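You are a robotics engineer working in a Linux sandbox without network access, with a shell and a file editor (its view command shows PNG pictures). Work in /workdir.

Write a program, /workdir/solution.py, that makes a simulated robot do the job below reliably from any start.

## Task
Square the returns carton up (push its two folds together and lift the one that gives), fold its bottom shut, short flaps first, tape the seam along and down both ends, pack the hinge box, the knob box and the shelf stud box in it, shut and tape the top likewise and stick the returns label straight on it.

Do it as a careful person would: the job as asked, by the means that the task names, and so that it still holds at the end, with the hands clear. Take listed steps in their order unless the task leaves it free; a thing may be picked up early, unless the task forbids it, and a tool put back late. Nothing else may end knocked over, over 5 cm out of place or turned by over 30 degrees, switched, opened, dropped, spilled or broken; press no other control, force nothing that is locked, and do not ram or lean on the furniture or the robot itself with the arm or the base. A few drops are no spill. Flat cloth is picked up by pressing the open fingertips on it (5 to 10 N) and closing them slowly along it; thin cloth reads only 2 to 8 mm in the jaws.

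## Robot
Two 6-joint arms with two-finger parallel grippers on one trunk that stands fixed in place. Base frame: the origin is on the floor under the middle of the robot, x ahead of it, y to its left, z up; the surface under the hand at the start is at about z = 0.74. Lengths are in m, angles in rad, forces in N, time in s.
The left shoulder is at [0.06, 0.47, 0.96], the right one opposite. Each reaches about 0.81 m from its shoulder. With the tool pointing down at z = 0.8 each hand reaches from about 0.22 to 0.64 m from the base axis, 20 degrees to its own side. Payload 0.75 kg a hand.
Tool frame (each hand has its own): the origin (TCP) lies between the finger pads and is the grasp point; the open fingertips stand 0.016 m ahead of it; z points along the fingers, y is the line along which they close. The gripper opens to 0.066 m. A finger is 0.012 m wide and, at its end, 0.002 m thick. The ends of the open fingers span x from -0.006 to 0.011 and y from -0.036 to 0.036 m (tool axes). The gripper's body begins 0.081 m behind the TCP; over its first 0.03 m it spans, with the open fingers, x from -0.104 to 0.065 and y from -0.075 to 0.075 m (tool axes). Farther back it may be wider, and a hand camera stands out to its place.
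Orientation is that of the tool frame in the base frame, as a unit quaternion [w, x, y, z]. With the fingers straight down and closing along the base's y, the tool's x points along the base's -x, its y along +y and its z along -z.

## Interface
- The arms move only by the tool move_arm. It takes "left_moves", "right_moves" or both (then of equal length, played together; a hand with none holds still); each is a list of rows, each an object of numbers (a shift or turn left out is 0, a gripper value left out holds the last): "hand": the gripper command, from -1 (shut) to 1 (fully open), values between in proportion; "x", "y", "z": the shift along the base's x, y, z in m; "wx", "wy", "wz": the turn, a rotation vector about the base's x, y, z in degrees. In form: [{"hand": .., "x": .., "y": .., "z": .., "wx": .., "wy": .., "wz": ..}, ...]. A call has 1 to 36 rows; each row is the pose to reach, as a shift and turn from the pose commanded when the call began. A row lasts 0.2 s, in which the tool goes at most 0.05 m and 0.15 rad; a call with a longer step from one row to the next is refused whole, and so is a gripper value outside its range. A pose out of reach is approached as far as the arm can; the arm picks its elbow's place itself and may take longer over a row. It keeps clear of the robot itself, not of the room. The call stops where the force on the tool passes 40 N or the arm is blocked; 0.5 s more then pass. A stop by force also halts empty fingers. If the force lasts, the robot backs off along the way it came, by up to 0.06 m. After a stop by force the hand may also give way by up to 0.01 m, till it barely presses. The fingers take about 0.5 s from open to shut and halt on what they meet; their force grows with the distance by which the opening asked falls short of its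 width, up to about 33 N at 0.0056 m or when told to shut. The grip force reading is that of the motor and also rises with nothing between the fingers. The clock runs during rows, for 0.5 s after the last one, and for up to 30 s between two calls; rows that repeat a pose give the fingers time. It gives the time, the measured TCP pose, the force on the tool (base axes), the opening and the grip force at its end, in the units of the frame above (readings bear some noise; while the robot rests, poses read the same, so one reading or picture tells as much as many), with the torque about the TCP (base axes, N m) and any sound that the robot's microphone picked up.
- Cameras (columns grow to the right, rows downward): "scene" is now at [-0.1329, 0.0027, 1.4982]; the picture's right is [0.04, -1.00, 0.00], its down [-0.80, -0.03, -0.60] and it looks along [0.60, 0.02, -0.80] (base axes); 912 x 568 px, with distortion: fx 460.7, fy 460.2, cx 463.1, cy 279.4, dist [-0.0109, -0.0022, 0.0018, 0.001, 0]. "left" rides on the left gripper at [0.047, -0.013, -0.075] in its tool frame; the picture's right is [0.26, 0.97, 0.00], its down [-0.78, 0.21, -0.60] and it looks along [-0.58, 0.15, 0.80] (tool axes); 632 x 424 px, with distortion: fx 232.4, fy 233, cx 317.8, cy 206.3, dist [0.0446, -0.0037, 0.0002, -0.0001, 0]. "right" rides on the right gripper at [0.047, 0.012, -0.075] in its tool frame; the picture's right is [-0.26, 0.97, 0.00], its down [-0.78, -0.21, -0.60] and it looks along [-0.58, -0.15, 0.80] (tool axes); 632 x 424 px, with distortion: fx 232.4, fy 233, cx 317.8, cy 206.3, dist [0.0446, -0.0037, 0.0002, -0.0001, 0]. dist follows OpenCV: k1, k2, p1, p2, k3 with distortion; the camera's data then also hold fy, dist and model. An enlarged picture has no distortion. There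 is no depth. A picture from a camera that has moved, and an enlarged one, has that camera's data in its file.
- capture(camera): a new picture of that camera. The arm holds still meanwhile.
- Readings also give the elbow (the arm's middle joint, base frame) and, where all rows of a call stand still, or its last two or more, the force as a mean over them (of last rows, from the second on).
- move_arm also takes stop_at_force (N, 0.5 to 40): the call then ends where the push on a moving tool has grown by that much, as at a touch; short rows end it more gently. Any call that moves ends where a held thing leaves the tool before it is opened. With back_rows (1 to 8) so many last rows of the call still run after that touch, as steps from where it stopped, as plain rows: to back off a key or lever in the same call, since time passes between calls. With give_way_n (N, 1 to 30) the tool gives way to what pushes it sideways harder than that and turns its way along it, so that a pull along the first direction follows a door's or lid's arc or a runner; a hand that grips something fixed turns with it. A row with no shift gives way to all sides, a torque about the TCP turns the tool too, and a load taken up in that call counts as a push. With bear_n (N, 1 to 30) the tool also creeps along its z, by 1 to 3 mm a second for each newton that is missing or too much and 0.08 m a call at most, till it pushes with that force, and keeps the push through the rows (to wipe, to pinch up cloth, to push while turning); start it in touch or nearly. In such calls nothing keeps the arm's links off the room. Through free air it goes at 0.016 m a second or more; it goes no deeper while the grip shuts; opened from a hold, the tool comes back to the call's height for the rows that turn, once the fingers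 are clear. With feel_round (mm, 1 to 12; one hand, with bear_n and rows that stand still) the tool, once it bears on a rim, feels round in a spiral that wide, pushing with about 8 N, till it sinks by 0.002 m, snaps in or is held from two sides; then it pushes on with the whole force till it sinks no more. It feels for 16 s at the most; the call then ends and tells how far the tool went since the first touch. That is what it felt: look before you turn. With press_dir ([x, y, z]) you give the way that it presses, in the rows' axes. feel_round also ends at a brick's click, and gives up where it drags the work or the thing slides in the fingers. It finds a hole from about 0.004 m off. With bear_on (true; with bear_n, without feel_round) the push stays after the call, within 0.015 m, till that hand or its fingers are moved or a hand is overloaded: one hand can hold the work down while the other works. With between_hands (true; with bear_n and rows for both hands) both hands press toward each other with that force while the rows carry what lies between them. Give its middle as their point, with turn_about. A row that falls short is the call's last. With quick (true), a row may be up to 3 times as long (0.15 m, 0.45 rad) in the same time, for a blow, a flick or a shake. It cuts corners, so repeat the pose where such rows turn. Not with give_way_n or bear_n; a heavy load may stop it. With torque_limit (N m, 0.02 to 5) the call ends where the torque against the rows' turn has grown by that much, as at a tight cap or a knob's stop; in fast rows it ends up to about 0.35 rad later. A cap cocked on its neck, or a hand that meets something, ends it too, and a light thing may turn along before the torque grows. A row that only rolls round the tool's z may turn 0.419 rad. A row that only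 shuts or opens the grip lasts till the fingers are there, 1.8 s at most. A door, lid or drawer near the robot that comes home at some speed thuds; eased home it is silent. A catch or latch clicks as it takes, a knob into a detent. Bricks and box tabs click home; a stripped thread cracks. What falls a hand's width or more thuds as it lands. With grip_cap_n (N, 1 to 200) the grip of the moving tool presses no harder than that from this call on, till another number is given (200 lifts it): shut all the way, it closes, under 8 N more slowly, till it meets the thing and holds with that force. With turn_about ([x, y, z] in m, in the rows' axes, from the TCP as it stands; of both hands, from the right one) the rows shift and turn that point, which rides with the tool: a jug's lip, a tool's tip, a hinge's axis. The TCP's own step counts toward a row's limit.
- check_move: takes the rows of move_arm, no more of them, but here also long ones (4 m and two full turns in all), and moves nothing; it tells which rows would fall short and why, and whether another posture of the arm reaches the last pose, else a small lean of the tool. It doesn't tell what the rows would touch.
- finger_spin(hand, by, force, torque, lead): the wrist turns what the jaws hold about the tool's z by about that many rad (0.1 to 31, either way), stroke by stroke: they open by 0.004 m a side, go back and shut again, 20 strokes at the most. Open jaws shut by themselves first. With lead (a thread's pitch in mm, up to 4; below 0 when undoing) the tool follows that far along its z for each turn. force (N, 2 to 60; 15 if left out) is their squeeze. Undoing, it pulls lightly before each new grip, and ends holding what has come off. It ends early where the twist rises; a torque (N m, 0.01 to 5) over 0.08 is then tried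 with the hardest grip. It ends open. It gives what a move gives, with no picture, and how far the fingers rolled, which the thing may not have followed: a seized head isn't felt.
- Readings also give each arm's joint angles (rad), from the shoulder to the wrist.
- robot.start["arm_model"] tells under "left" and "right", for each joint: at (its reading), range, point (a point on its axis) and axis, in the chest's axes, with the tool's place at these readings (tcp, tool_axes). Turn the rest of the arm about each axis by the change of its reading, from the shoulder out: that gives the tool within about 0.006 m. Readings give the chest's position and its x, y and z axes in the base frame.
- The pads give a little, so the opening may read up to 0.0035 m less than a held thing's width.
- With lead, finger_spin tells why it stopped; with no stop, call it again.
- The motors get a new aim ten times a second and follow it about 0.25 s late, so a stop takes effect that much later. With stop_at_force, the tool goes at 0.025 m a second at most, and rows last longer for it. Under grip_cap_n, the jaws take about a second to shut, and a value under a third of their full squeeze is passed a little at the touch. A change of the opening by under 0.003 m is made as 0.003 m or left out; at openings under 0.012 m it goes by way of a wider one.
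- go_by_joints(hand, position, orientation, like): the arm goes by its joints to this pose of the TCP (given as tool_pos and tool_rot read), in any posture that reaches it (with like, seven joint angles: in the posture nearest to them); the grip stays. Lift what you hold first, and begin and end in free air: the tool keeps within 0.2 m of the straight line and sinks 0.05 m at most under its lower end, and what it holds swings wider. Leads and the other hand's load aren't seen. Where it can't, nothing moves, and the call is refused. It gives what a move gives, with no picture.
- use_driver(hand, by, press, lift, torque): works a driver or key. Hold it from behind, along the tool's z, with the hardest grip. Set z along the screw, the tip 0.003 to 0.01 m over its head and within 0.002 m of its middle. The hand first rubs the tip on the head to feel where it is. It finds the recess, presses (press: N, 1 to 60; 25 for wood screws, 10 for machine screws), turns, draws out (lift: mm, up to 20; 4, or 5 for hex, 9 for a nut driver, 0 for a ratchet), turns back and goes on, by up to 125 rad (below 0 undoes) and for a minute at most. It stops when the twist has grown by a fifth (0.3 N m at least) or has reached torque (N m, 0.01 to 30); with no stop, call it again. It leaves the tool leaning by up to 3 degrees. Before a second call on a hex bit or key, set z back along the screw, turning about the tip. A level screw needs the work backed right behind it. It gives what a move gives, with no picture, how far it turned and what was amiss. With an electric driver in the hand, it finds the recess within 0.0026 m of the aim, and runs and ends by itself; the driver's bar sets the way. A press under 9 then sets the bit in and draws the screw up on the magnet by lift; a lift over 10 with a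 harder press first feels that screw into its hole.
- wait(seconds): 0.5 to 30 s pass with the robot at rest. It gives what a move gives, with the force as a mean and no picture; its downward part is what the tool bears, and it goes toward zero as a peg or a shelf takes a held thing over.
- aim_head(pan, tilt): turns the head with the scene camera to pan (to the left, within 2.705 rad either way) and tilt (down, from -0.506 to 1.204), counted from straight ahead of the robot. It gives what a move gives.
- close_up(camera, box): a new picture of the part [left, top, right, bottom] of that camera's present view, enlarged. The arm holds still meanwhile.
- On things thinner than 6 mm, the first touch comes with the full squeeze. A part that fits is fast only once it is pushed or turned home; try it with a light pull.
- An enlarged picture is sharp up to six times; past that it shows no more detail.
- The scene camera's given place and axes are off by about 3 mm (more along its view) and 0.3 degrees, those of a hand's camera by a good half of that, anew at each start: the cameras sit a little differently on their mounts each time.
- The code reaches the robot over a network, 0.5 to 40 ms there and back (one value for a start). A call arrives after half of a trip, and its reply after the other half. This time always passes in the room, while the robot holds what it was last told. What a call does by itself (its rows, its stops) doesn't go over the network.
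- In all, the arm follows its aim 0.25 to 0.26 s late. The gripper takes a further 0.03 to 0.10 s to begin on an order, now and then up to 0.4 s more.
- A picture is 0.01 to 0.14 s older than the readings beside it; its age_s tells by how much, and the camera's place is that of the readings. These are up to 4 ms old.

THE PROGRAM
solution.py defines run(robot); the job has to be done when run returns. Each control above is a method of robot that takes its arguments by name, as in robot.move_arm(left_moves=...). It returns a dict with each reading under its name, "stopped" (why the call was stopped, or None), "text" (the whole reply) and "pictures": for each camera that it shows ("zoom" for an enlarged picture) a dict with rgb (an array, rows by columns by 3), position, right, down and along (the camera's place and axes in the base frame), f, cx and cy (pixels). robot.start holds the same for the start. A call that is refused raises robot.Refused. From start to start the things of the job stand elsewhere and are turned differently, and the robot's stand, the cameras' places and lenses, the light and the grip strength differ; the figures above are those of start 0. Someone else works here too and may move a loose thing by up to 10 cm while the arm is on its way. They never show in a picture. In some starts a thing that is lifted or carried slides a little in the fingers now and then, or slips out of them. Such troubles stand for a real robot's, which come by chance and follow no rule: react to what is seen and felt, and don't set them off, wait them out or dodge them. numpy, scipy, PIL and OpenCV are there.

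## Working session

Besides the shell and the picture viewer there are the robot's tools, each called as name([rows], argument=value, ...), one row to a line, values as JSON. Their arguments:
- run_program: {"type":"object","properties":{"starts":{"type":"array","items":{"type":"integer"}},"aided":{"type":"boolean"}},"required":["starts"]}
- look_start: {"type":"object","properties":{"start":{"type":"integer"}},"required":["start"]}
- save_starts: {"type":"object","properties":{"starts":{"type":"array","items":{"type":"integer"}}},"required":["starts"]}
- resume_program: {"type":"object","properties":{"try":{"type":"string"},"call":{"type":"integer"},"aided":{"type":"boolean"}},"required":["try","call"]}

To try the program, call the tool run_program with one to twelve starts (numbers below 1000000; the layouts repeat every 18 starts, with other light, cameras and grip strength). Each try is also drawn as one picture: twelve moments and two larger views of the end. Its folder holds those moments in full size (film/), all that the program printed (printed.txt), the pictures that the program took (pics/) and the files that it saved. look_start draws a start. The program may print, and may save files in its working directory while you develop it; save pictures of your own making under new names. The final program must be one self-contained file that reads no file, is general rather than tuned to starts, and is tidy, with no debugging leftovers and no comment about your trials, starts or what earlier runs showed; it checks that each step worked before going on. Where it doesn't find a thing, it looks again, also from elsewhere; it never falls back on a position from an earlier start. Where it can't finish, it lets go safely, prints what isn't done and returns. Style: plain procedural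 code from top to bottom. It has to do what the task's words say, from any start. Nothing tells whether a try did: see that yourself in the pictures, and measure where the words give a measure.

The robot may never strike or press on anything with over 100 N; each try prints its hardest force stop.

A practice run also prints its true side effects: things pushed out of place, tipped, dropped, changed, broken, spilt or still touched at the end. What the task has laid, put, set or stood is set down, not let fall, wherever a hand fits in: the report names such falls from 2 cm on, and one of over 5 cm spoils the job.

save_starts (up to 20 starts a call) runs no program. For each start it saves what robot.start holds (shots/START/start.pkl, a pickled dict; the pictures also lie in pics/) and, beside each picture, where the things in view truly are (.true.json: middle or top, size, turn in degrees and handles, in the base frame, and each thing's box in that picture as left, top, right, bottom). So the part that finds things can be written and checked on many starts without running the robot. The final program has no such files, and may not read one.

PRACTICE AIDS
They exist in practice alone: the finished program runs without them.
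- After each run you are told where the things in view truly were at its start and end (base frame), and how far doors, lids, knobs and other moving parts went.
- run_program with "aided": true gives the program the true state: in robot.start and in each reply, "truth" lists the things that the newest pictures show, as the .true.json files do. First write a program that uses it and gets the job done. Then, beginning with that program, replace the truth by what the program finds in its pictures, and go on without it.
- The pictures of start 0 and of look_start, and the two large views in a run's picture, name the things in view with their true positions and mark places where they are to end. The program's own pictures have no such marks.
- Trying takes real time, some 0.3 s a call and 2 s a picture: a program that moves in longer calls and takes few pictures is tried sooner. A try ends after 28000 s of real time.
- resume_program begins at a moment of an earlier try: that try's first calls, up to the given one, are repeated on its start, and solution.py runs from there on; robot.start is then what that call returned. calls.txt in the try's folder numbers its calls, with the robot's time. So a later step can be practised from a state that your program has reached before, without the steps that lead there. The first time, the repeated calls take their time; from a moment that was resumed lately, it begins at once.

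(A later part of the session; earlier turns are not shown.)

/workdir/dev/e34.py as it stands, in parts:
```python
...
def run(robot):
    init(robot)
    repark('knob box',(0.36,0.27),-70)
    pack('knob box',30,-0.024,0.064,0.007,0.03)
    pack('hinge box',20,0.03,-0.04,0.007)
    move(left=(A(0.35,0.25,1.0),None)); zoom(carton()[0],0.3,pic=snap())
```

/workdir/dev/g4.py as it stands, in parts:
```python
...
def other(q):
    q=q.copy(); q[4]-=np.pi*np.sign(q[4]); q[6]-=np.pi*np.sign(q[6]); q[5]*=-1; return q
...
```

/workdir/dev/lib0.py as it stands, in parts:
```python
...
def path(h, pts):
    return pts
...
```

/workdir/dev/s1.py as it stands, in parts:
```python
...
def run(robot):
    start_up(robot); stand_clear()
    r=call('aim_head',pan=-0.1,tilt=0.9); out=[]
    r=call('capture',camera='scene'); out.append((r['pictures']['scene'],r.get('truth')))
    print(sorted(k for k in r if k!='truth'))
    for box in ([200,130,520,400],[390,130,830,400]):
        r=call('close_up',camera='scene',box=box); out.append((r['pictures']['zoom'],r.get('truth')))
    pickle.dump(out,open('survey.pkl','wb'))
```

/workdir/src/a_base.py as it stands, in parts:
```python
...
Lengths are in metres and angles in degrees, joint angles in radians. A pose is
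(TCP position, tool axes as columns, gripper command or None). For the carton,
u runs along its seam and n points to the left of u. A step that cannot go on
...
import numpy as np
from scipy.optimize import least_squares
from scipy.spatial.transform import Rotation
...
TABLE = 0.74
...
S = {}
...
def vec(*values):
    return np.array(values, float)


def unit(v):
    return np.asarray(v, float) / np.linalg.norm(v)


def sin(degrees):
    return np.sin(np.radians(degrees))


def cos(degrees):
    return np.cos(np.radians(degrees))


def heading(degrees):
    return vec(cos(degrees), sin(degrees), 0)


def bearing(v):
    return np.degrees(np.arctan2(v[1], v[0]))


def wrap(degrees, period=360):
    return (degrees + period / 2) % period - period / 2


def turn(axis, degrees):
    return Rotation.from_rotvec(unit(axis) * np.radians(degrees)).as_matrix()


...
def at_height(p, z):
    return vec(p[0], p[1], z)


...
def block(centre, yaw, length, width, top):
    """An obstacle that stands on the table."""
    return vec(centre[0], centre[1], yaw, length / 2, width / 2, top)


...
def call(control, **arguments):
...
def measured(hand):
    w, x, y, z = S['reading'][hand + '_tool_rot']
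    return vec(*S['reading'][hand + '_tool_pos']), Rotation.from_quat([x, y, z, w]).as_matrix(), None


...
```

```bash
cd /workdir && sed -i 's/^from scipy.optimize import least_squares/from scipy.optimize import minimize/' src/a_base.py && cat > src/b_vision.py <<'E'


# -------------------------------------------------------------- the things

BOXES = {'hinge box': ('green', 0.1, 0.052, 0.038), 'knob box': ('yellow', 0.08, 0.045, 0.038),
         'shelf stud box': ('red', 0.065, 0.042, 0.028)}
LABEL_LONG, LABEL_WIDE, LABEL_HEIGHT = 0.114, 0.076, TABLE + 0.075

# The carton: half its outer length and width, its flaps, and the height of its middle either way up.
HALF_LONG, HALF_WIDE, FLAP = 0.1135, 0.0785, 0.075
BOTTOM_UP, UPRIGHT = TABLE + 0.126, TABLE + 0.052

# The tape gun in its own axes: toward the nose, toward the top of the roll, along the roll's axle.
ROLLER, ROLL, GUN_GRIP = vec(0.1415, -0.0505, 0), vec(0.036, 0.0085, 0), vec(-0.046, -0.0175, 0)
GUN_HALF = 0.029


def cuboid(centre, R, size):
    return centre + (vec(*np.ndindex(2, 2, 2)) - 0.5) * size @ R.T


def drum(centre, radius, length):
    return np.array([centre + heading(a) * radius + Z * length * s for a in range(0, 360, 24) for s in (-0.5, 0.5)])


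def gun_parts():
    return {'orange': drum(ROLL, 0.054, 0.05), 'roller': drum(ROLLER, 0.012, 2 * GUN_HALF),
            'blue': cuboid(vec(-0.0915, -0.0175, 0), np.eye(3), vec(0.123, 0.018, 0.034))}


def panels(middle, u, e, t, flaps, far_flaps):
    """Walls and flaps of the carton: its long walls run along u, its short ones along e and its tube along t.

    The flaps at the end that t points to, and those at the other, are bent inward by these angles,
    in the order: long at -e, long at +e, short at -u, short at +u.
    """
    walls = [(-e * HALF_WIDE, u * HALF_LONG), (e * HALF_WIDE, u * HALF_LONG),
             (-u * HALF_LONG, e * HALF_WIDE), (u * HALF_LONG, e * HALF_WIDE)]
    parts = []
    for i, (out, along) in enumerate(walls):
        inward = unit(along * (out @ along) / (along @ along) - out)
        parts.append([middle + out + along * a + t * b for a in (-1, 1) for b in (-0.05, 0.05)])
        for end, angle in ((t, flaps[i]), (-t, far_flaps[i])):
            reach = (end * cos(angle) + inward * sin(angle)) * FLAP
            parts.append([middle + out + end * 0.05 + along * a + reach * b for a in (-0.97, 0.97) for b in (0, 1)])
    return np.array(parts)


def lying_panels(x, y, yaw, skew):
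    """The carton on its front wall, with (x, y) under its middle."""
    u = heading(yaw)
    e = u * cos(skew) + Z * sin(skew)
    return panels(vec(x, y, TABLE + 0.004 + 0.075 * e[2]), u, e, heading(yaw + 90), [0] * 4, [0] * 4)


def standing_panels(z, x, y, yaw, skew, *flaps):
    return panels(vec(x, y, z), heading(yaw), heading(yaw + skew), Z, flaps, [0 if z == BOTTOM_UP else 90] * 4)


# ------------------------------------------------------------------ seeing

def project(picture, points):
    d = np.asarray(points) - picture['position']
    depth = np.maximum(d @ picture['along'], 0.01)
    x, y = d @ picture['right'] / depth, d @ picture['down'] / depth
    if 'dist' in picture:
        r2 = np.minimum(x * x + y * y, 4)
        bulge = 1 + picture['dist'][0] * r2 + picture['dist'][1] * r2 * r2
        x, y = x * bulge, y * bulge
    return np.stack([picture['cx'] + picture['f'] * x, picture['cy'] + picture['f'] * y], -1)


def on_level(picture, pixel, z):
    """Where a pixel's ray meets the height z, lens distortion aside."""
    ray = (picture['along'] + picture['right'] * (pixel[0] - picture['cx']) / picture['f']
           + picture['down'] * (pixel[1] - picture['cy']) / picture['f'])
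    return picture['position'] + ray * (z - picture['position'][2]) / min(ray[2], -0.01)


def sample(picture, layer, points):
    where = project(picture, points).astype(np.float32)
    return cv2.remap(layer.astype(np.float32), where[..., 0], where[..., 1], cv2.INTER_LINEAR)


def log_colour(picture):
    return np.log(cv2.GaussianBlur(picture['rgb'].astype(np.float32), (0, 0), 0.9) + 4)


def wood_colour(picture, points):
    """The middling colour of the brighter half of these points of the table."""
    seen = sample(picture, log_colour(picture), points).reshape(-1, 3)
    seen = seen[(seen[:, 0] > seen[:, 2]) & (seen.min(1) > 2)]
    if len(seen) < 50:
        raise RuntimeError('the table is not in view')
    return np.median(seen[seen.mean(1) >= np.median(seen.mean(1))], axis=0)


def sort_colours(picture, wood):
    """Adds masks of the colours, judged against the table's wood so that the light does not matter."""
    r, g, b = np.moveaxis(log_colour(picture) - wood, -1, 0)
    red, yellow = r - g, g - b
    picture.update(
        green=(red < -0.35) & (yellow > -0.2), yellow=(yellow > 0.5) & (yellow - 2 * red > 0.42),
        red=(red > 0.42) & (yellow < 0.3), blue=(red < -0.3) & (yellow < -0.42),
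        orange=(red > 0.17) & (yellow > 0.27) & (yellow - 2 * red < 0.42),
        card=(red > 0.05) & (red < 0.42) & (yellow > -0.03), wood=(np.abs(red) <= 0.05) & (np.abs(yellow) < 0.11),
        white=(yellow < -0.11) & (red > -0.3) & (g > -0.25), dark=(yellow < -0.1) & (red > -0.3) & (g < -0.55))
    return picture


def look(camera='scene'):
    picture = dict(call('capture', camera=camera)['pictures'][camera])
    for key in ('position', 'right', 'down', 'along'):
        picture[key] = np.asarray(picture[key], float)
    S[camera + ' view'] = picture
    if camera == 'scene':
        grid = np.stack(np.meshgrid(np.arange(0.34, 0.6, 0.005), np.arange(-0.6, 0.38, 0.005), TABLE), -1)[:, :, 0]
        if 'wood' not in S:
            S['wood'] = wood_colour(picture, grid)
        return sort_colours(picture, S['wood'])
    grid = np.stack(np.meshgrid(*[np.linspace(-0.15, 0.15, 40)] * 2, 0), -1)[:, :, 0]
    return sort_colours(picture, wood_colour(picture, at_height(measured(camera)[0], TABLE) + grid))


def look_close(point, size):
    """An enlarged view from the head of a region that is about size high."""
    view = S['scene view']
    height, width = view['rgb'].shape[:2]
    half = min(view['f'] * size / 2 / ((point - view['position']) @ view['along']), height / 2 - 1)
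    half = vec(half * width / height, half)
    centre = np.clip(project(view, point), half, vec(width, height) - half)
    picture = dict(call('close_up', camera='scene', box=np.r_[centre - half, centre + half].astype(int).tolist())
                   ['pictures']['zoom'])
    for key in ('position', 'right', 'down', 'along'):
        picture[key] = np.asarray(picture[key], float)
    picture.update(rgb=cv2.resize(picture['rgb'], None, fx=0.5, fy=0.5, interpolation=cv2.INTER_AREA),
                   f=picture['f'] / 2, cx=picture['cx'] / 2 - 0.25, cy=picture['cy'] / 2 - 0.25)
    return sort_colours(picture, S['wood'])


def morph(mask, operation, size):
    return cv2.morphologyEx(mask.astype(np.uint8), operation, np.ones((size, size), np.uint8)) > 0


def patches(mask, most=4):
    """The largest connected parts of a mask."""
    count, labels, stats, _ = cv2.connectedComponentsWithStats(mask.astype(np.uint8))
    return [labels == i + 1 for i in np.argsort(-stats[1:, cv2.CC_STAT_AREA])[:most]
            if stats[i + 1, cv2.CC_STAT_AREA] >= 30]


def hull(mask):
    outline = cv2.convexHull(cv2.findNonZero(mask.astype(np.uint8)))
    return cv2.fillConvexPoly(np.zeros(mask.shape, np.uint8), outline, 1) > 0


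def middle_of(mask):
    return np.argwhere(mask).mean(0)[::-1]


def draw(picture, parts):
    """The silhouette of convex parts, each given by its corners."""
    canvas = np.zeros(picture['rgb'].shape[:2], np.uint8)
    for corners in (project(picture, parts) * 16).astype(np.int32):
        cv2.fillConvexPoly(canvas, cv2.convexHull(corners), 1, cv2.LINE_8, 4)
    return canvas


def fit(picture, layers, guesses, steps, stiffness=0.0):
    """Fits shapes to masks. A layer is (mask, pixels that tell nothing, parts as a function of the values).

    Gives the best values and how well shapes and masks then overlap, from 0 to 1. A value that strays by its
    step from the first guess costs its stiffness, as a share of the masks' area.
    """
    weights = [np.where(mask, 1, np.where(hidden, 0, -1)).astype(np.float32) for mask, hidden, _ in layers]
    area = max(sum(mask.sum() for mask, _, _ in layers), 1)
    steps, first = vec(*steps), vec(*guesses[0])

    def cost(values):
        cover = 0
        for weight, (_, _, parts) in zip(weights, layers):
            canvas = draw(picture, parts(*values))
            x, y, w, h = cv2.boundingRect(canvas)
            cover += np.sum(weight[y:y + h, x:x + w] * canvas[y:y + h, x:x + w])
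        return np.sum(stiffness * ((values - first) / steps) ** 2) - cover / area

    values = min((vec(*guess) for guess in guesses), key=cost)
    for scale in (1, -0.5, 0.25):
        simplex = np.vstack([values, values + np.diag(steps * scale)])
        values = minimize(cost, values, method='Nelder-Mead',
                          options=dict(initial_simplex=simplex, maxfev=40 * len(values), fatol=2e-4, xatol=1e3)).x
    drawn = [draw(picture, parts(*values)) > 0 for _, _, parts in layers]
    both = sum((shape & mask).sum() for shape, (mask, _, _) in zip(drawn, layers))
    either = sum((shape & ~hidden | mask).sum() for shape, (mask, hidden, _) in zip(drawn, layers))
    return values, both / max(either, 1)


def find_cuboid(picture, candidates, size, z):
    """Middle and yaw of the level cuboid that best fits one of the masks; None if none fits."""
    parts = lambda x, y, yaw: [cuboid(vec(x, y, z), turn(Z, yaw), size)]
    for mask in candidates:
        mask = hull(mask)
        x, y, _ = on_level(picture, middle_of(mask), z)
        if 0.45 < mask.sum() / max(draw(picture, parts(x, y, 45)).sum(), 1) < 1.6:
            values, match = fit(picture, [(mask, picture['dark'] & ~mask, parts)],
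                                [(x, y, yaw) for yaw in range(-90, 90, 12)], (0.005, 0.005, 8))
            if match > 0.72:
                return vec(values[0], values[1], z), wrap(values[2], 180)


def find_box(picture, name):
    colour, *size = BOXES[name]
    gap = 3 if picture['position'][2] > 1.3 else 15
    return find_cuboid(picture, patches(morph(picture[colour], cv2.MORPH_CLOSE, gap), 6), vec(*size), TABLE + size[2] / 2)


def find_label(picture):
    """The label on its feeder: its middle, and the heading from its free end to the other."""
    around = morph(picture['dark'], cv2.MORPH_DILATE, 7)
    white = [mask for mask in patches(morph(picture['white'], cv2.MORPH_OPEN, 2), 12)
             if np.mean(around[morph(hull(mask), cv2.MORPH_GRADIENT, 3)]) > 0.6]
    return find_cuboid(dict(picture, dark=picture['dark'] & False), white, vec(LABEL_LONG, LABEL_WIDE, 0), LABEL_HEIGHT)


def lying_gun(x, y, yaw, face):
    """Middle and axes of the gun on the table; face is 1 with the roll to the left of the handle, else -1."""
    return vec(x, y, TABLE + GUN_HALF), turn(Z, yaw) @ np.diag([1, face, face])


def find_gun(picture):
    """The tape gun lying on one of its sides, as (x, y, yaw, face)."""
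    parts, best = gun_parts(), (0.7, None)
    blue = patches(morph(picture['blue'], cv2.MORPH_OPEN, 2), 8)
    for roll in patches(morph(picture['orange'], cv2.MORPH_OPEN, 3), 6):
        roll = hull(roll)
        centre = on_level(picture, middle_of(roll), TABLE + GUN_HALF)
        away = [np.linalg.norm(on_level(picture, middle_of(mask), centre[2]) - centre) for mask in blue]
        handles = [mask for mask, d in zip(blue, away) if 0.08 < d < 0.17]
        if not handles or min(away) > 0.04:
            continue
        yaw = bearing(centre - on_level(picture, middle_of(handles[0]), centre[2]))
        for face in (1, -1):
            def placed(colour):
                def shape(x, y, yaw):
                    at, R = lying_gun(x, y, yaw, face)
                    return [at + parts[colour] @ R.T]
                return shape
            start = centre - lying_gun(0, 0, yaw - 11.5 * face, face)[1] @ ROLL
            values, match = fit(picture, [(roll, picture['dark'], placed('orange')),
                                          (handles[0], picture['dark'], placed('blue'))],
                                [(start[0], start[1], yaw - 11.5 * face)], (0.005, 0.005, 3))
            best = max(best, (match, (*values, face)), key=lambda found: found[0])
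    return best[1]


def find_table(picture):
    """The table's near and left edges, and the leaflet that stands on it as blocks."""
    xs, ys = np.arange(0.2, 1.1, 0.005), np.arange(-0.95, 0.8, 0.005)
    grid = np.stack(np.meshgrid(xs, ys, TABLE, indexing='ij'), -1)[:, :, 0]
    wood = patches(morph(sample(picture, picture['wood'] | picture['card'], grid) > 0.5, cv2.MORPH_OPEN, 5), 1)
    if not wood:
        return None
    rows, columns = wood[0].any(1), wood[0].any(0)
    near = np.median(xs[wood[0].argmax(0)][columns])
    left = np.median(ys[::-1][wood[0][:, ::-1].argmax(1)][rows])
    paper = (sample(picture, picture['white'], grid) > 0.5) & morph(hull(wood[0]), cv2.MORPH_ERODE, 5)
    blocks = []
    for sheet in patches(morph(paper, cv2.MORPH_CLOSE, 3), 1):
        sheet = hull(sheet)
        across = np.flatnonzero(sheet.any(0))
        if len(across) > 50:
            inner = across[len(across) // 4:-len(across) // 4]
            slope, x0 = np.polyfit(ys[inner], xs[sheet.argmax(0)[inner]], 1)
            foot = ys[across][xs[sheet.argmax(0)[across]] < x0 + slope * ys[across] + 0.03]
            yaw = -np.degrees(np.arctan(slope))
            middle = vec(x0 + slope * foot.mean(), foot.mean(), 0)
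            blocks = [block(middle + heading(yaw) * (0.1 + back), yaw, 0.2, np.ptp(foot) + 0.02, TABLE + top)
                      for back, top in ((0, 0.06), (0.02, 0.13), (0.045, 0.2), (0.07, 0.27))]
    return near, left, blocks


def find_carton(picture, parts, guess, steps, stiffness=0.0):
    """Fits the carton to the card in view; the first values are x, y and yaw."""
    card = patches(morph(picture['card'], cv2.MORPH_OPEN, 3), 6)
    near = morph(draw(picture, parts(*guess)), cv2.MORPH_DILATE, 9)
    card = [mask for i, mask in enumerate(card) if i == 0 or near[mask].mean() > 0.7]
    if not card:
        return vec(*guess), 0
    card = np.any(card, axis=0)
    shift = on_level(picture, middle_of(card), 0.83) - on_level(picture, middle_of(near), 0.83) if near.any() else 0 * X
    guesses = [guess] + [(guess[0] + shift[0] * k, guess[1] + shift[1] * k, guess[2] + yaw, *guess[3:])
                         for k in (0.5, 1) for yaw in range(-45, 46, 15)]
    beside = picture['wood'] | picture['white'] & ~hull(card)
    return fit(picture, [(card, ~beside, parts)], guesses, steps, stiffness)
E
cat > dev/vt1.py <<'E'
import pickle,json,time,sys
exec(open('/workdir/src/a_base.py').read()+open('/workdir/src/b_vision.py').read())
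np.set_printoptions(precision=3,suppress=True,linewidth=190)
def load(k):
    if k>=18 and k<27: p,T=pickle.load(open(f'runs/069_start{k}/survey.pkl','rb'))[0]
    else:
        p=pickle.load(open(f'shots/{k}/start.pkl','rb'))['pictures']['scene']; T=json.load(open(f'shots/{k}/pics/000_scene.true.json')); T=T['things'] if isinstance(T,dict) else T
    S.clear()
    class R:
        Refused=KeyError
        def capture(s,camera): return {'pictures':{'scene':p}}
    S['robot']=R(); return look(),{t['name']:t for t in T}
if __name__=='__main__':
  for k in list(range(18,27))+list(range(18)):
    p,d=load(k); t0=time.time(); s='%2d'%k
    def err(f,t,off=0):
        if f is None: return ' ---None--- '
        if t is None: return ' (%.3f %.3f %.0f)'%(f[0][0],f[0][1],f[1])
        return ' %3.0f %3.0f %3.0f |'%(*((f[0][:2]-np.array(t['centre'][:2]))*1000),wrap(f[1]-t['yaw']-off,180))
    for n in BOXES: s+=err(find_box(p,n),d.get(n))
    s+=' L'+err(find_label(p),d.get('returns label'),90)
    g=find_gun(p); s+=' G'+err(g and (vec(*g[:2]),g[2]),d.get('blue tape gun'))+str(g and g[3])
    v,m=find_carton(p,lambda x,y,yaw:lying_panels(x,y,yaw,2),(0.42,-0.2,-90),(0.01,0.01,4))
    s+=' C'+err((vec(*v[:2],0)-heading(v[2])*0.075,v[2]),d.get('returns carton'))+'%.2f'%m
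    n,l,b=find_table(p); s+=' T %.3f %.3f '%(n,l)+(str(np.round([b[0][0]-.1,b[0][1],b[0][2],b[0][4]*2],2)) if b else '')
    print(s,'%.1fs'%(time.time()-t0))
E
python3 dev/vt1.py
```

```text
18  -2   4  -2 |  -4   1  -4 |  -7   3 -15 | L -11  -1  -1 | G  -6   9   1 |1 C  -9  -4   0 |0.95 T 0.225 0.500 [ 0.7  -0.18  7.75  0.45] 0.4s
19  -1  -4   4 | ---None---    3  -2  10 | L -387 -916 -26 | G ---None--- None C   3 -10   1 |0.96 T 0.225 0.490 [ 0.63 -0.12 12.01  0.45] 0.3s
20   3  -1   5 | ---None---   -1  -4  -5 | L  -8  -6   1 | G   4  -5   0 |1 C  -4  -2   1 |0.95 T 0.295 0.540 [  0.72  -0.2  -10.55   0.44] 0.4s
21   6   3   6 | ---None---    1   1   3 | L  -3  -1   1 | G  10   1   1 |1 C   2  -0   1 |0.96 T 0.225 0.600 [ 0.61 -0.03 -3.8   0.45] 0.5s
22   5   7   4 |   2   6   2 |   5   5   1 | L   1   3   2 | G   4   3  -1 |1 C  -2  -1   0 |0.95 T 0.285 0.505 [  0.75  -0.27 -11.85   0.45] 0.4s
23   6   2   5 |   5  -1  -3 |   6   1   7 | L   1  -3   1 | G ---None--- None C   0  -2   1 |0.95 T 0.285 0.495 [  0.68  -0.15 -11.88   0.44] 0.4s
24  11   2   3 | ---None---    9  -3 -14 | L -546 347   5 | G   9   4   4 |1 C   4 -10   1 |0.87 T 0.240 0.595 [ 0.72 -0.   -0.83  0.45] 0.4s
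25   6   6  -3 |   4   2   1 | ---None---  L  -3   2  -1 | G ---None--- None C  -3   5   0 |0.93 T 0.330 0.455 [ 0.79 -0.32 -2.99  0.45] 0.3s
26   5   7   6 |   6   5   0 | ---None---  L -568 543   1 | G   5   5  -1 |1 C   0   3   1 |0.95 T 0.235 0.455 [ 0.66 -0.25  0.83  0.45] 0.5s
 0   5  -1  -3 |   4  -2  -5 |   7  -1  14 | L -514 451  27 | G (0.505 -0.543 11)1 C  -1  -0   0 |0.95 T 0.230 0.495  0.4s
 1   4  -0   6 | ---None---   10   1   9 | L   6  -3  -2 | G (0.502 -0.546 16)1 C   6  -6  -0 |0.95 T 0.230 0.495 [ 0.61 -0.   13.6   0.23] 0.4s
 2 -269 1145 -74 | ---None---    9  -6  -3 | L   7  -7  -1 | G (0.504 -0.464 5)1 C   5  -4   0 |0.96 T 0.290 0.545  0.4s
 3  -1  11   5 | ---None---   -2  11   6 | L  -6   7   1 | G (0.354 -0.390 -0)1 C  -2  18   1 |0.96 T 0.220 0.605  0.4s
 4  12  -2   5 |  11  -3  -0 |  10  -2   1 | L   5  -5  -1 | G (0.529 -0.508 8)1 C (0.441 -0.160 -91)0.94 T 0.295 0.495  0.4s
 5  -2  -2   7 |  -3  -4  -5 |  -3  -3   7 | L ---None---  G ---None--- None C (0.500 -0.150 -99)0.95 T 0.280 0.490  0.6s
 6  16   6  12 | ---None---   11   0 -11 | L   3  -5  -2 | G   9   5   3 |1 C   6  -8   0 |0.87 T 0.240 0.600 [ 0.72  0.09 -0.    0.28] 0.6s
 7   1  -5  -3 |   4  -2   3 |   3  -3  -8 | L ---None---  G ---None--- None C   1  -7  -0 |0.94 T 0.330 0.445 [ 0.8  -0.23 14.72  0.23] 0.3s
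 8  -1   7   4 |   2   6   1 | ---None---  L  -8   7   1 | G ---None--- None C  -4   1   1 |0.96 T 0.230 0.455  0.3s
 9  -3   1  -4 | -15   5 -28 |   0   4   2 | L  -3  -0  -0 | G ---None--- None C  -2   1   1 |0.95 T 0.225 0.400 [ 0.52 -0.27 -1.8   0.45] 0.3s
10  12   3  -0 |  15   1   6 | ---None---  L   7  -1   2 | G ---None--- None C   7   3   1 |0.96 T 0.225 0.450 [ 0.64 -0.26  0.    0.46] 0.3s
11  -1   7  -8 |  -3   6   5 |  -3   6  -1 | L  -8   2  -1 | G (0.495 -0.562 30)1 C  -4  15   0 |0.95 T 0.230 0.505  0.5s
12   2  -0  -4 | ---None---    0  -1  -2 | L ---None---  G ---None--- None C (0.509 -0.263 -109)0.96 T 0.285 0.400 [ 0.68 -0.34 17.15  0.31] 0.4s
13  -3   2  -3 |  -8  -0  -4 |  -5   2  -5 | L -496 528   0 | G ---None--- None C  -7   9   0 |0.95 T 0.220 0.450  0.3s
14  -2  -0  -4 |   2   1  -1 |   0   1   6 | L  -4  -3   0 | G ---None--- None C   2   8   1 |0.96 T 0.225 0.495  0.4s
15   5   6   3 | ---None---    5   3 -15 | L   0   2   0 | G (0.526 -0.461 -15)1 C   1   8   0 |0.95 T 0.280 0.595 [ 0.75  0.11 20.03  0.2 ] 0.4s
16   2  -3   0 |   8   0  11 |   6   0   3 | L -559 524   8 | G ---None--- None C   4  -6   0 |0.95 T 0.230 0.490  0.3s
17  12  -3   1 |  13  -5 -10 |  16  -0  -4 | L -594 480  -1 | G ---None--- None C  10  -8   1 |0.89 T 0.290 0.500 [ 0.73 -0.17 -8.56  0.45] 0.3s
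```

```bash
cd /workdir && cat >> dev/vt1.py <<'E'
def paint(p):
    im=np.zeros_like(p['rgb'])
    for n,c in dict(wood=(200,190,150),card=(120,70,30),dark=(60,60,60),white=(255,255,255),green=(0,200,0),yellow=(255,255,0),red=(255,0,0),blue=(0,80,255),orange=(255,130,0)).items(): im[p[n]]=c
    return im
E
python3 - <<'E'
import sys; sys.path.insert(0,'dev')
from vt1 import *
ims=[]
for k in (19,25,26):
    p,d=load(k); a=p['rgb'][170:400,250:800]; ims.append(np.hstack([a,paint(p)[170:400,250:800]]))
cv2.imwrite('m.png',cv2.resize(np.vstack(ims),None,fx=1.7,fy=1.7,interpolation=0)[...,::-1])
E
```

```text
(no output)
```

View /workdir/m.png

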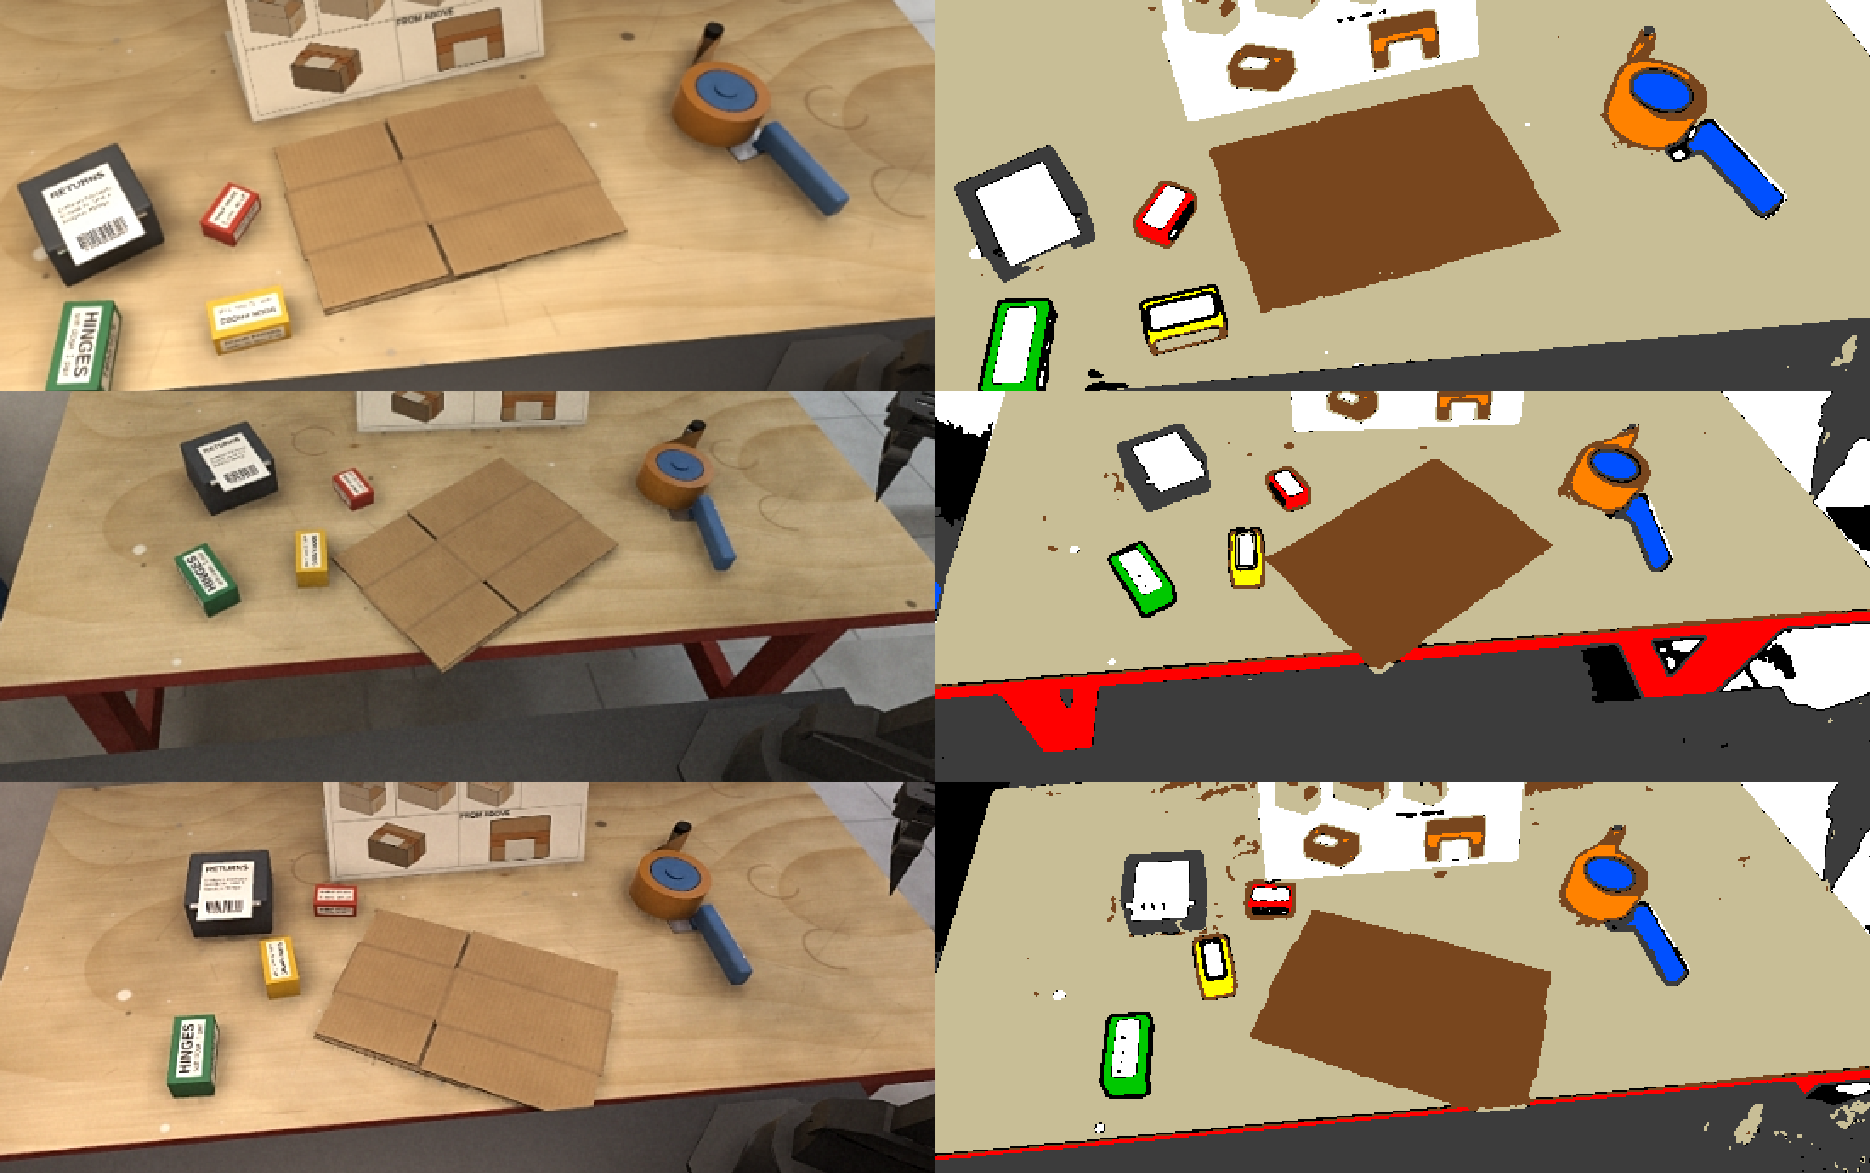

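```bash
cd /workdir && python3 - <<'E'
s=open('src/b_vision.py').read()
s=s.replace("""green=(red < -0.35) & (yellow > -0.2), yellow=(yellow > 0.5) & (yellow - 2 * red > 0.42),
        red=(red > 0.42) & (yellow < 0.3),""","""green=(red < -0.3) & (yellow > -0.2), yellow=(yellow > 0.35) & (yellow - 2.6 * red > 0.1),
        red=(red > 0.36) & (yellow < 0.3),""").replace("(yellow > 0.27) & (yellow - 2 * red < 0.42)","(yellow > 0.27) & (yellow - 2.6 * red < 0.1)")
s=s.replace("""    return {'orange': drum(ROLL, 0.054, 0.05), 'roller': drum(ROLLER, 0.012, 2 * GUN_HALF),
            'blue': cuboid(vec(-0.0915, -0.0175, 0), np.eye(3), vec(0.123, 0.018, 0.034))}""","""    return {'roll': drum(ROLL, 0.054, 0.05), 'roller': drum(ROLLER, 0.012, 2 * GUN_HALF),
            'hub': drum(ROLL, 0.037, 0), 'handle': cuboid(vec(-0.0915, -0.0175, 0), np.eye(3), vec(0.123, 0.018, 0.034))}""")
a=s.index('def find_cuboid'); b=s.index('def find_table')
s=s[:a]+'''def on_table(point):
    return S['near edge'] - 0.04 < point[0] < 0.9 and -0.95 < point[1] < S['left edge'] + 0.02


def find_cuboid(picture, candidates, hidden, size, z):
    """Middle and yaw of the level cuboid that fits one of the masks; None if none fits."""
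    parts = lambda x, y, yaw: [cuboid(vec(x, y, z), turn(Z, yaw), size)]
    for mask in map(hull, candidates):
        x, y, _ = on_level(picture, middle_of(mask), z)
        if on_table((x, y)) and 0.45 < mask.sum() / max(draw(picture, parts(x, y, 45)).sum(), 1) < 1.6:
            values, match = fit(picture, [(mask, hidden, parts)],
                                [(x, y, yaw) for yaw in range(-90, 90, 12)], (0.005, 0.005, 8))
            if match > 0.7:
                return vec(values[0], values[1], z), wrap(values[2], 180)


def box_masks(picture, name):
    """Patches of a box's colour, joined across the white panels on it."""
    gap = int(picture['f'] * 0.012 / (picture['position'][2] - TABLE)) | 1
    return patches(morph(picture[BOXES[name][0]], cv2.MORPH_CLOSE, gap), 8)


def find_box(picture, name):
    size = vec(*BOXES[name][1:])
    return find_cuboid(picture, box_masks(picture, name), picture['dark'], size, TABLE + size[2] / 2)


def label_masks(picture):
    """White patches that dark surrounds."""
    around = morph(picture['dark'], cv2.MORPH_DILATE, 7)
    return [mask for mask in patches(morph(picture['white'], cv2.MORPH_OPEN, 4), 16)
            if np.mean(around[morph(hull(mask), cv2.MORPH_GRADIENT, 3)]) > 0.6]


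def find_label(picture):
    """The label on its feeder: its middle, and the heading from its free end to the other."""
    return find_cuboid(picture, label_masks(picture), False, vec(LABEL_LONG, LABEL_WIDE, 0), LABEL_HEIGHT)


def lying_gun(x, y, yaw, face):
    """Middle and axes of the gun on the table; face is 1 with the roll to the left of the handle, else -1."""
    return vec(x, y, TABLE + GUN_HALF), turn(Z, yaw) @ np.diag([1, face, face])


def find_gun(picture):
    """The tape gun lying on one of its sides, as (x, y, yaw, face), from its blue hub and handle."""
    parts, best = gun_parts(), (0.7, None)
    blue = [(hull(mask), on_level(picture, middle_of(mask), TABLE + 0.045))
            for mask in patches(morph(picture['blue'], cv2.MORPH_OPEN, 3), 8)]
    blue = [found for found in blue if on_table(found[1] + X * 0.05)][:3]
    for (hub, front), (handle, back), face in ((a, b, face) for a in blue for b in blue for face in (1, -1)):
        if 0.08 < np.linalg.norm(front - back) < 0.17:
            def placed(part, lift):
                return lambda x, y, yaw: [vec(x, y, TABLE + lift) + parts[part] @ lying_gun(x, y, yaw, face)[1].T]
            yaw = bearing(front - back) - 11.5 * face
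            x, y, _ = front - lying_gun(0, 0, yaw, face)[1] @ ROLL
            values, match = fit(picture, [(hub, False, placed('hub', 0.054)),
                                          (handle, picture['dark'], placed('handle', GUN_HALF))],
                                [(x, y, yaw)], (0.005, 0.005, 3))
            best = max(best, (match, (*values, face)), key=lambda found: found[0])
    return best[1]


'''+s[b:]
open('src/b_vision.py','w').write(s)
E
cat > dev/vt2.py <<'E'
from vt1 import *
for k in range(18,27):
    p,d=load(k); S['near edge'],S['left edge'],b=find_table(p); o=pickle.load(open(f'runs/069_start{k}/survey.pkl','rb')); s='%d'%k
    z1,z2=[sort_colours(o[i][0],S['wood']) for i in (1,2)]
    def err(f,t,off=0):
        if f is None: return ' ---None--- '
        return ' %3.0f %3.0f %3.0f |'%(*((f[0][:2]-np.array(t['centre'][:2]))*1000),wrap(f[1]-t['yaw']-off,180))
    for q1,q2 in ((z1,z2),(p,p)):
        for n in BOXES: s+=err(find_box(q1,n),d.get(n))
        s+=' L'+err(find_label(q1),d.get('returns label'),90)
        g=find_gun(q2); s+=' G'+err(g and (vec(*g[:2]),g[2]),d.get('blue tape gun'))+str(g and g[3])+'  ##'
    print(s)
E
cd dev && cd .. && PYTHONPATH=dev python3 dev/vt2.py
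```

```text
Traceback (most recent call last):
  File "/workdir/dev/vt2.py", line 1, in <module>
    from vt1 import *
  File "/workdir/dev/vt1.py", line 2, in <module>
    exec(open('/workdir/src/a_base.py').read()+open('/workdir/src/b_vision.py').read())
    ~~~~^^^^^^^^^^^^^^^^^^^^^^^^^^^^^^^^^^^^^^^^^^^^^^^^^^^^^^^^^^^^^^^^^^^^^^^^^^^^^^^
  File "<string>", line 8, in <module>
ModuleNotFoundError: No module named 'cv2'
```

```bash
cd /workdir && python3 dev/vt2.py
```

```text
18  -6   2  -1 |  -6   1  -1 |  -8   1  -0 | L -10   0   0 | G  -7   7  -0 |1  ##  -4   4   3 |  -4   1  -1 |  -4   3   2 | L -12  -0  -0 | G  -5   5  -2 |1  ##
19  -0  -5   1 |   2  -6  -0 |   2  -5   3 | L   1  -7  -0 | G   5  -9  -0 |1  ##  -0  -3   3 |   3  -5  -1 |   4  -3   7 | L  -0  -7  -1 | G   6  -9  -1 |1  ##
20  -3  -4   1 |  -3  -3   3 |  -3  -5  -3 | L  -7  -5   1 | G   1  -3   0 |1  ##   1  -1   9 |  -1  -4   4 |  -1  -4  -4 | L  -8  -6   1 | G   1  -2   0 |1  ##
21   2   2   3 |   0   1   1 |  -1   2   3 | L  -1  -0  -0 | G   6  -1   1 |1  ##   6   3   5 |   5   2  -2 |   4   3   3 | L  -1  -0   0 | G   8  -2  -0 |1  ##
22   2   6  -1 |   1   5  -1 |   4   5   0 | L   2   5   2 | G   2   2  -1 |1  ##   4   7   3 |   2   6  -1 |   5   5  -1 | L   1   4   1 | G   1   2  -1 |1  ##
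23   4   0   2 |   4  -1  -0 |   3   1   3 | L   1  -2   1 | G   0   3  -1 |1  ##   6   3   4 |   5  -1  -2 |   4   2   5 | L   0  -4   1 | G   2   5  -2 |1  ##
24   6  -1   0 |   5  -0   2 |   5  -1  -1 | L   4  -2   0 | G   6  -1   1 |1  ##  11   2  11 |   7   0   4 |   7  -1  -6 | L   3  -4   1 | G   8  -1   1 |1  ##
25   1   4  -1 |   0   4  -0 |   1   3  -5 | L  -0   3  -2 | G  -1   5  -0 |1  ##   3   5  -2 |   2   4  -1 |   1   1   1 | L  -2   2  -1 | G  -1   1  -2 |1  ##
26   2   5   2 |   2   4   0 |   1   4   1 | L  -0   4  -0 | G   4   5  -0 |1  ##   5   6   3 |   4   5  -0 |   6   4   1 | L  -1   3   0 | G   5   5  -2 |1  ##
```

```bash
cd /workdir && awk '/^def run/{c++} c==1' runs/051_start0/solution.py | sed '/development harness/,$d'; cat runs/051_start0/printed.txt | cut -c1-170; cat runs/012_start0/printed.txt | cut -c1-190 | grep -v '^ *#' | tail -14
```

```text
def run(robot):
    init(robot); look_truth(); O,u,n=upright()
    reach(*spread_pair(O,n,0.045,0.95,42)); both([spread_pair(O,n,0.045,0.895,42)],v=0.08); cs()
    both([spread_pair(O,n,*a) for a in ((0.09,0.89,40),(0.115,0.87,35),(0.12,0.845,32),(0.117,0.822,30))],v=0.08); cs('spread'); wait(3)
    both([spread_pair(O,n,0.13,0.95,35)]); cs('free')
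    move(right=(A(0.35,-0.35,1.0),DOWN))
    pack('knob box',30,-0.024,0.064,0.007,0.03)
    pack('hinge box',20,0.03,-0.04,0.007)
    pack('shelf stud box',20,0.0,-0.005,0.045)
    move(left=(A(0.35,0.25,1.0),None)); zoom(O,0.3,pic=snap())

 #263 O[ 0.38  -0.022  0.792] u-178 t[-0. -0.  1.] th87.5 bb=90 fb=90 lb=90 rb=90  FL [ 0 -2  7] FR [0 0 6] 
spread #264 O[ 0.379 -0.023  0.792] u-179 t[-0. -0.  1.] th87.5 bb=90 bt=-114 fb=90 ft=-111 lb=90 rb=90  FL [-3  1  6] FR [-2 -1  7] 
free #266 O[ 0.378 -0.023  0.792] u-179 t[-0. -0.  1.] th87.5 bb=90 bt=-65 fb=90 ft=-63 rb=90  FL [ 0  0 -1] FR [ 0  1 -2] 
TEXT ["left hand out of reach, approached as far as the arm can: row 2 (row 2: the arm would meet the robot's body; short by 0.013 m and 0.0 rad)"]
grip l [0.258 0.337 0.802] e[ 0  0 41] F[0.1, 0.3, 1.3] o0.0000 r [ 0.347 -0.348  1.001] e[-3  2  1] F[-0.2, -0.3, -1.4] o0.0656 
up l [0.258 0.34  0.984] e[ 0  3 33] F[0.3, 0.6, -2.8] o0.0000 r [ 0.347 -0.348  1.001] e[-3  2  1] F[-0.4, -0.4, -2.4] o0.0656 
{'name': 'knob box', 'centre': [0.292, 0.335, 0.759], 'size': [0.08, 0.045, 0.038], 'yaw': 0.0, 'tilt': 0, 'foot_top_z': [0.74, 0.778]}
over [-0.0864  0.3584 -0.033 ]
low #281 O[ 0.378 -0.023  0.792] u-179 t[-0. -0.  1.] th87.5 bb=90 bt=-65 fb=90 ft=-63 lb=90 rb=90  FL [ 0 -2  2] FR [-1  0 -1] 
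set l [ 0.41  -0.018  0.794] e[-3  3 35] F[-2.3, 2.9, 5.7] o0.0000 r [ 0.347 -0.348  1.001] e[-3  2  1] F[-1.5, -0.5, -1.3] o0.0656 
 #283 O[ 0.378 -0.023  0.792] u-179 t[-0. -0.  1.] th87.5 bb=90 bt=-65 fb=90 ft=-63 lb=90 rb=90  FL [-2  3  6] FR [-2  0 -1] 
knob box (array([-0.0864,  0.3584, -0.033 ]), 0)
 #286 O[ 0.378 -0.023  0.792] u-179 t[-0. -0.  1.] th87.5 bb=90 bt=-65 fb=90 ft=-63 lb=90  FL [-1  0 -2] FR [-1  1 -1] 
TEXT ["left hand out of reach, approached as far as the arm can: row 4 (row 4: the arm can't take that pose from this posture; short by 0.007 m and 0.0 rad)"]
STOPPED stopped in row 4 (left hand): the force on the tool passed its limit at 49 N (the readings are from after the stop); the commanded pose is now the measured one
grip l [0.336 0.421 0.799] e[1 1 1] F[-0.2, 0.0, -0.2] o0.0000 r [ 0.347 -0.348  1.001] e[0 0 0] F[0.6, 0.3, 0.5] o0.0656 
up l [0.334 0.422 0.98 ] e[-2  2 -8] F[0.0, -0.8, -3.2] o0.0000 r [ 0.347 -0.348  1.001] e[0 0 0] F[0.9, 0.3, 0.5] o0.0656 
{'name': 'hinge box', 'centre': [0.315, 0.421, 0.759], 'size': [0.1, 0.052, 0.038], 'yaw': 1.0, 'tilt': 0, 'foot_top_z': [0.74, 0.778]}
over [-0.0634  0.4444 -0.033 ]
low #301 O[ 0.378 -0.023  0.792] u-179 t[-0. -0.  1.] th87.5 bb=90 bt=-65 fb=90 ft=-63 lb=90 rb=90  FL [ 1 -1  1] FR [1 0 0] 
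set l [ 0.36  -0.024  0.798] e[ 0  3 -5] F[-0.1, -0.7, 0.5] o0.0000 r [ 0.347 -0.348  1.001] e[0 0 0] F[0.8, 0.8, 0.8] o0.0656 
 #302 O[ 0.378 -0.023  0.792] u-179 t[-0. -0.  1.] th87.5 bb=90 bt=-65 fb=90 ft=-63 lb=90 rb=90  FL [ 0 -1  0] FR [1 1 1] 
hinge box (array([-0.0634,  0.4444, -0.033 ]), 0)
 #305 O[ 0.378 -0.023  0.792] u-179 t[-0. -0.  1.] th87.5 bb=90 bt=-65 fb=90 ft=-63 rb=90  FL [ 0  0 -2] FR [ 0 -1  1] 
STOPPED stopped in row 1 (left hand): the force on the tool passed its limit at 48 N (the readings are from after the stop); the commanded pose is now the measured one
grip l [0.559 0.044 0.847] e[30  2 61] F[4.5, 4.0, 27.8] o0.0000 r [ 0.347 -0.348  1.001] e[0 0 0] F[0.3, 0.4, 0.3] o0.0656 
Traceback (most recent call last):
  File "solution.py", line 313, in run
    try: _run(spy)
         ~~~~^^^^^
  File "solution.py", line 293, in run
    pack('shelf stud box',20,0.0,-0.005,0.045)
    ~~~~^^^^^^^^^^^^^^^^^^^^^^^^^^^^^^^^^^^^^^
  File "solution.py", line 278, in pack
    move(left=rel('left',Z*0.19)); brief('up'); look_truth(); print(truth(name))
    ~~~~^^^^^^^^^^^^^^^^^^^^^^^^^
  File "solution.py", line 51, in move
    if m < 0: raise RuntimeError('LIMIT %s row %d/%d p %s q %s m %.3f' % (h, i, N, np.round(rows[h][i][0], 3), np.round(q, 2), m))
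              ^^^^^^^^^^^^^^^^^^^^^^^^^^^^^^^^^^^^^^^^^^^^^^^^^^^^^^^^^^^^^^^^^^^^^^^^^^^^^^^^^^^^^^^^^^^^^^^^^^^^^^^^^^^^^^^^^^^^
RuntimeError: LIMIT left row 4/5 p [0.529 0.043 0.976] q [ 0.69  1.    0.    0.27  0.14  1.56 -0.4 ] m -0.022
 l [ 0.383 -0.008  0.76 ] e[ 4 11 -1] F[-4.9, 12.4, 7.7] o0.0656 r [ 0.379 -0.398  0.802] e[  4 -20   2] F[1.7, -11.5, -1.5] o0.0660 
 t=47.0 C [0.377, -0.127, 0.753] yaw -92.0 tilt 6 | th=2.0 
 l [ 0.386 -0.007  0.76 ] e[ 8 15  0] F[-5.2, 15.5, 8.4] o0.0658 r [ 0.38  -0.396  0.804] e[  4 -23   1] F[1.1, -14.7, -0.9] o0.0660 
 t=47.7 C [0.381, -0.125, 0.754] yaw -92.0 tilt 6 | th=2.1 
 l [ 0.387 -0.007  0.76 ] e[ 9 18  0] F[-7.7, 20.1, 13.9] o0.0658 r [ 0.38  -0.395  0.806] e[  4 -27   1] F[1.6, -16.6, 0.6] o0.0660 
 t=48.4 C [0.382, -0.125, 0.755] yaw -92.0 tilt 7 | th=2.1 
 l [ 0.39  -0.008  0.761] e[11 20  0] F[-9.1, 24.7, 16.0] o0.0660 r [ 0.38  -0.395  0.809] e[  5 -32   1] F[0.7, -20.6, -0.2] o0.0660 
 t=49.2 C [0.384, -0.125, 0.756] yaw -92.0 tilt 7 | th=2.1 
 l [ 0.392 -0.009  0.761] e[14 22  1] F[-10.0, 26.4, 18.3] o0.0660 r [ 0.381 -0.395  0.811] e[  5 -37   0] F[-0.2, -24.2, 1.4] o0.0660 
 t=49.9 C [0.386, -0.126, 0.756] yaw -92.0 tilt 8 | th=2.1 
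 l [ 0.393 -0.009  0.761] e[14 25  1] F[-11.4, 31.6, 20.1] o0.0660 r [ 0.381 -0.395  0.813] e[  5 -42  -2] F[-0.8, -26.9, 1.8] o0.0660 
 t=50.6 C [0.387, -0.126, 0.757] yaw -92.0 tilt 8 | th=2.1 
 l [ 0.398 -0.01   0.761] e[20 27  1] F[-10.0, 29.9, 20.5] o0.0660 r [ 0.382 -0.387  0.818] e[  6 -39   1] F[-2.3, -24.6, 6.7] o0.0658 
 t=51.4 C [0.392, -0.128, 0.742] yaw -91.0 tilt 0 | th=24.6 
```

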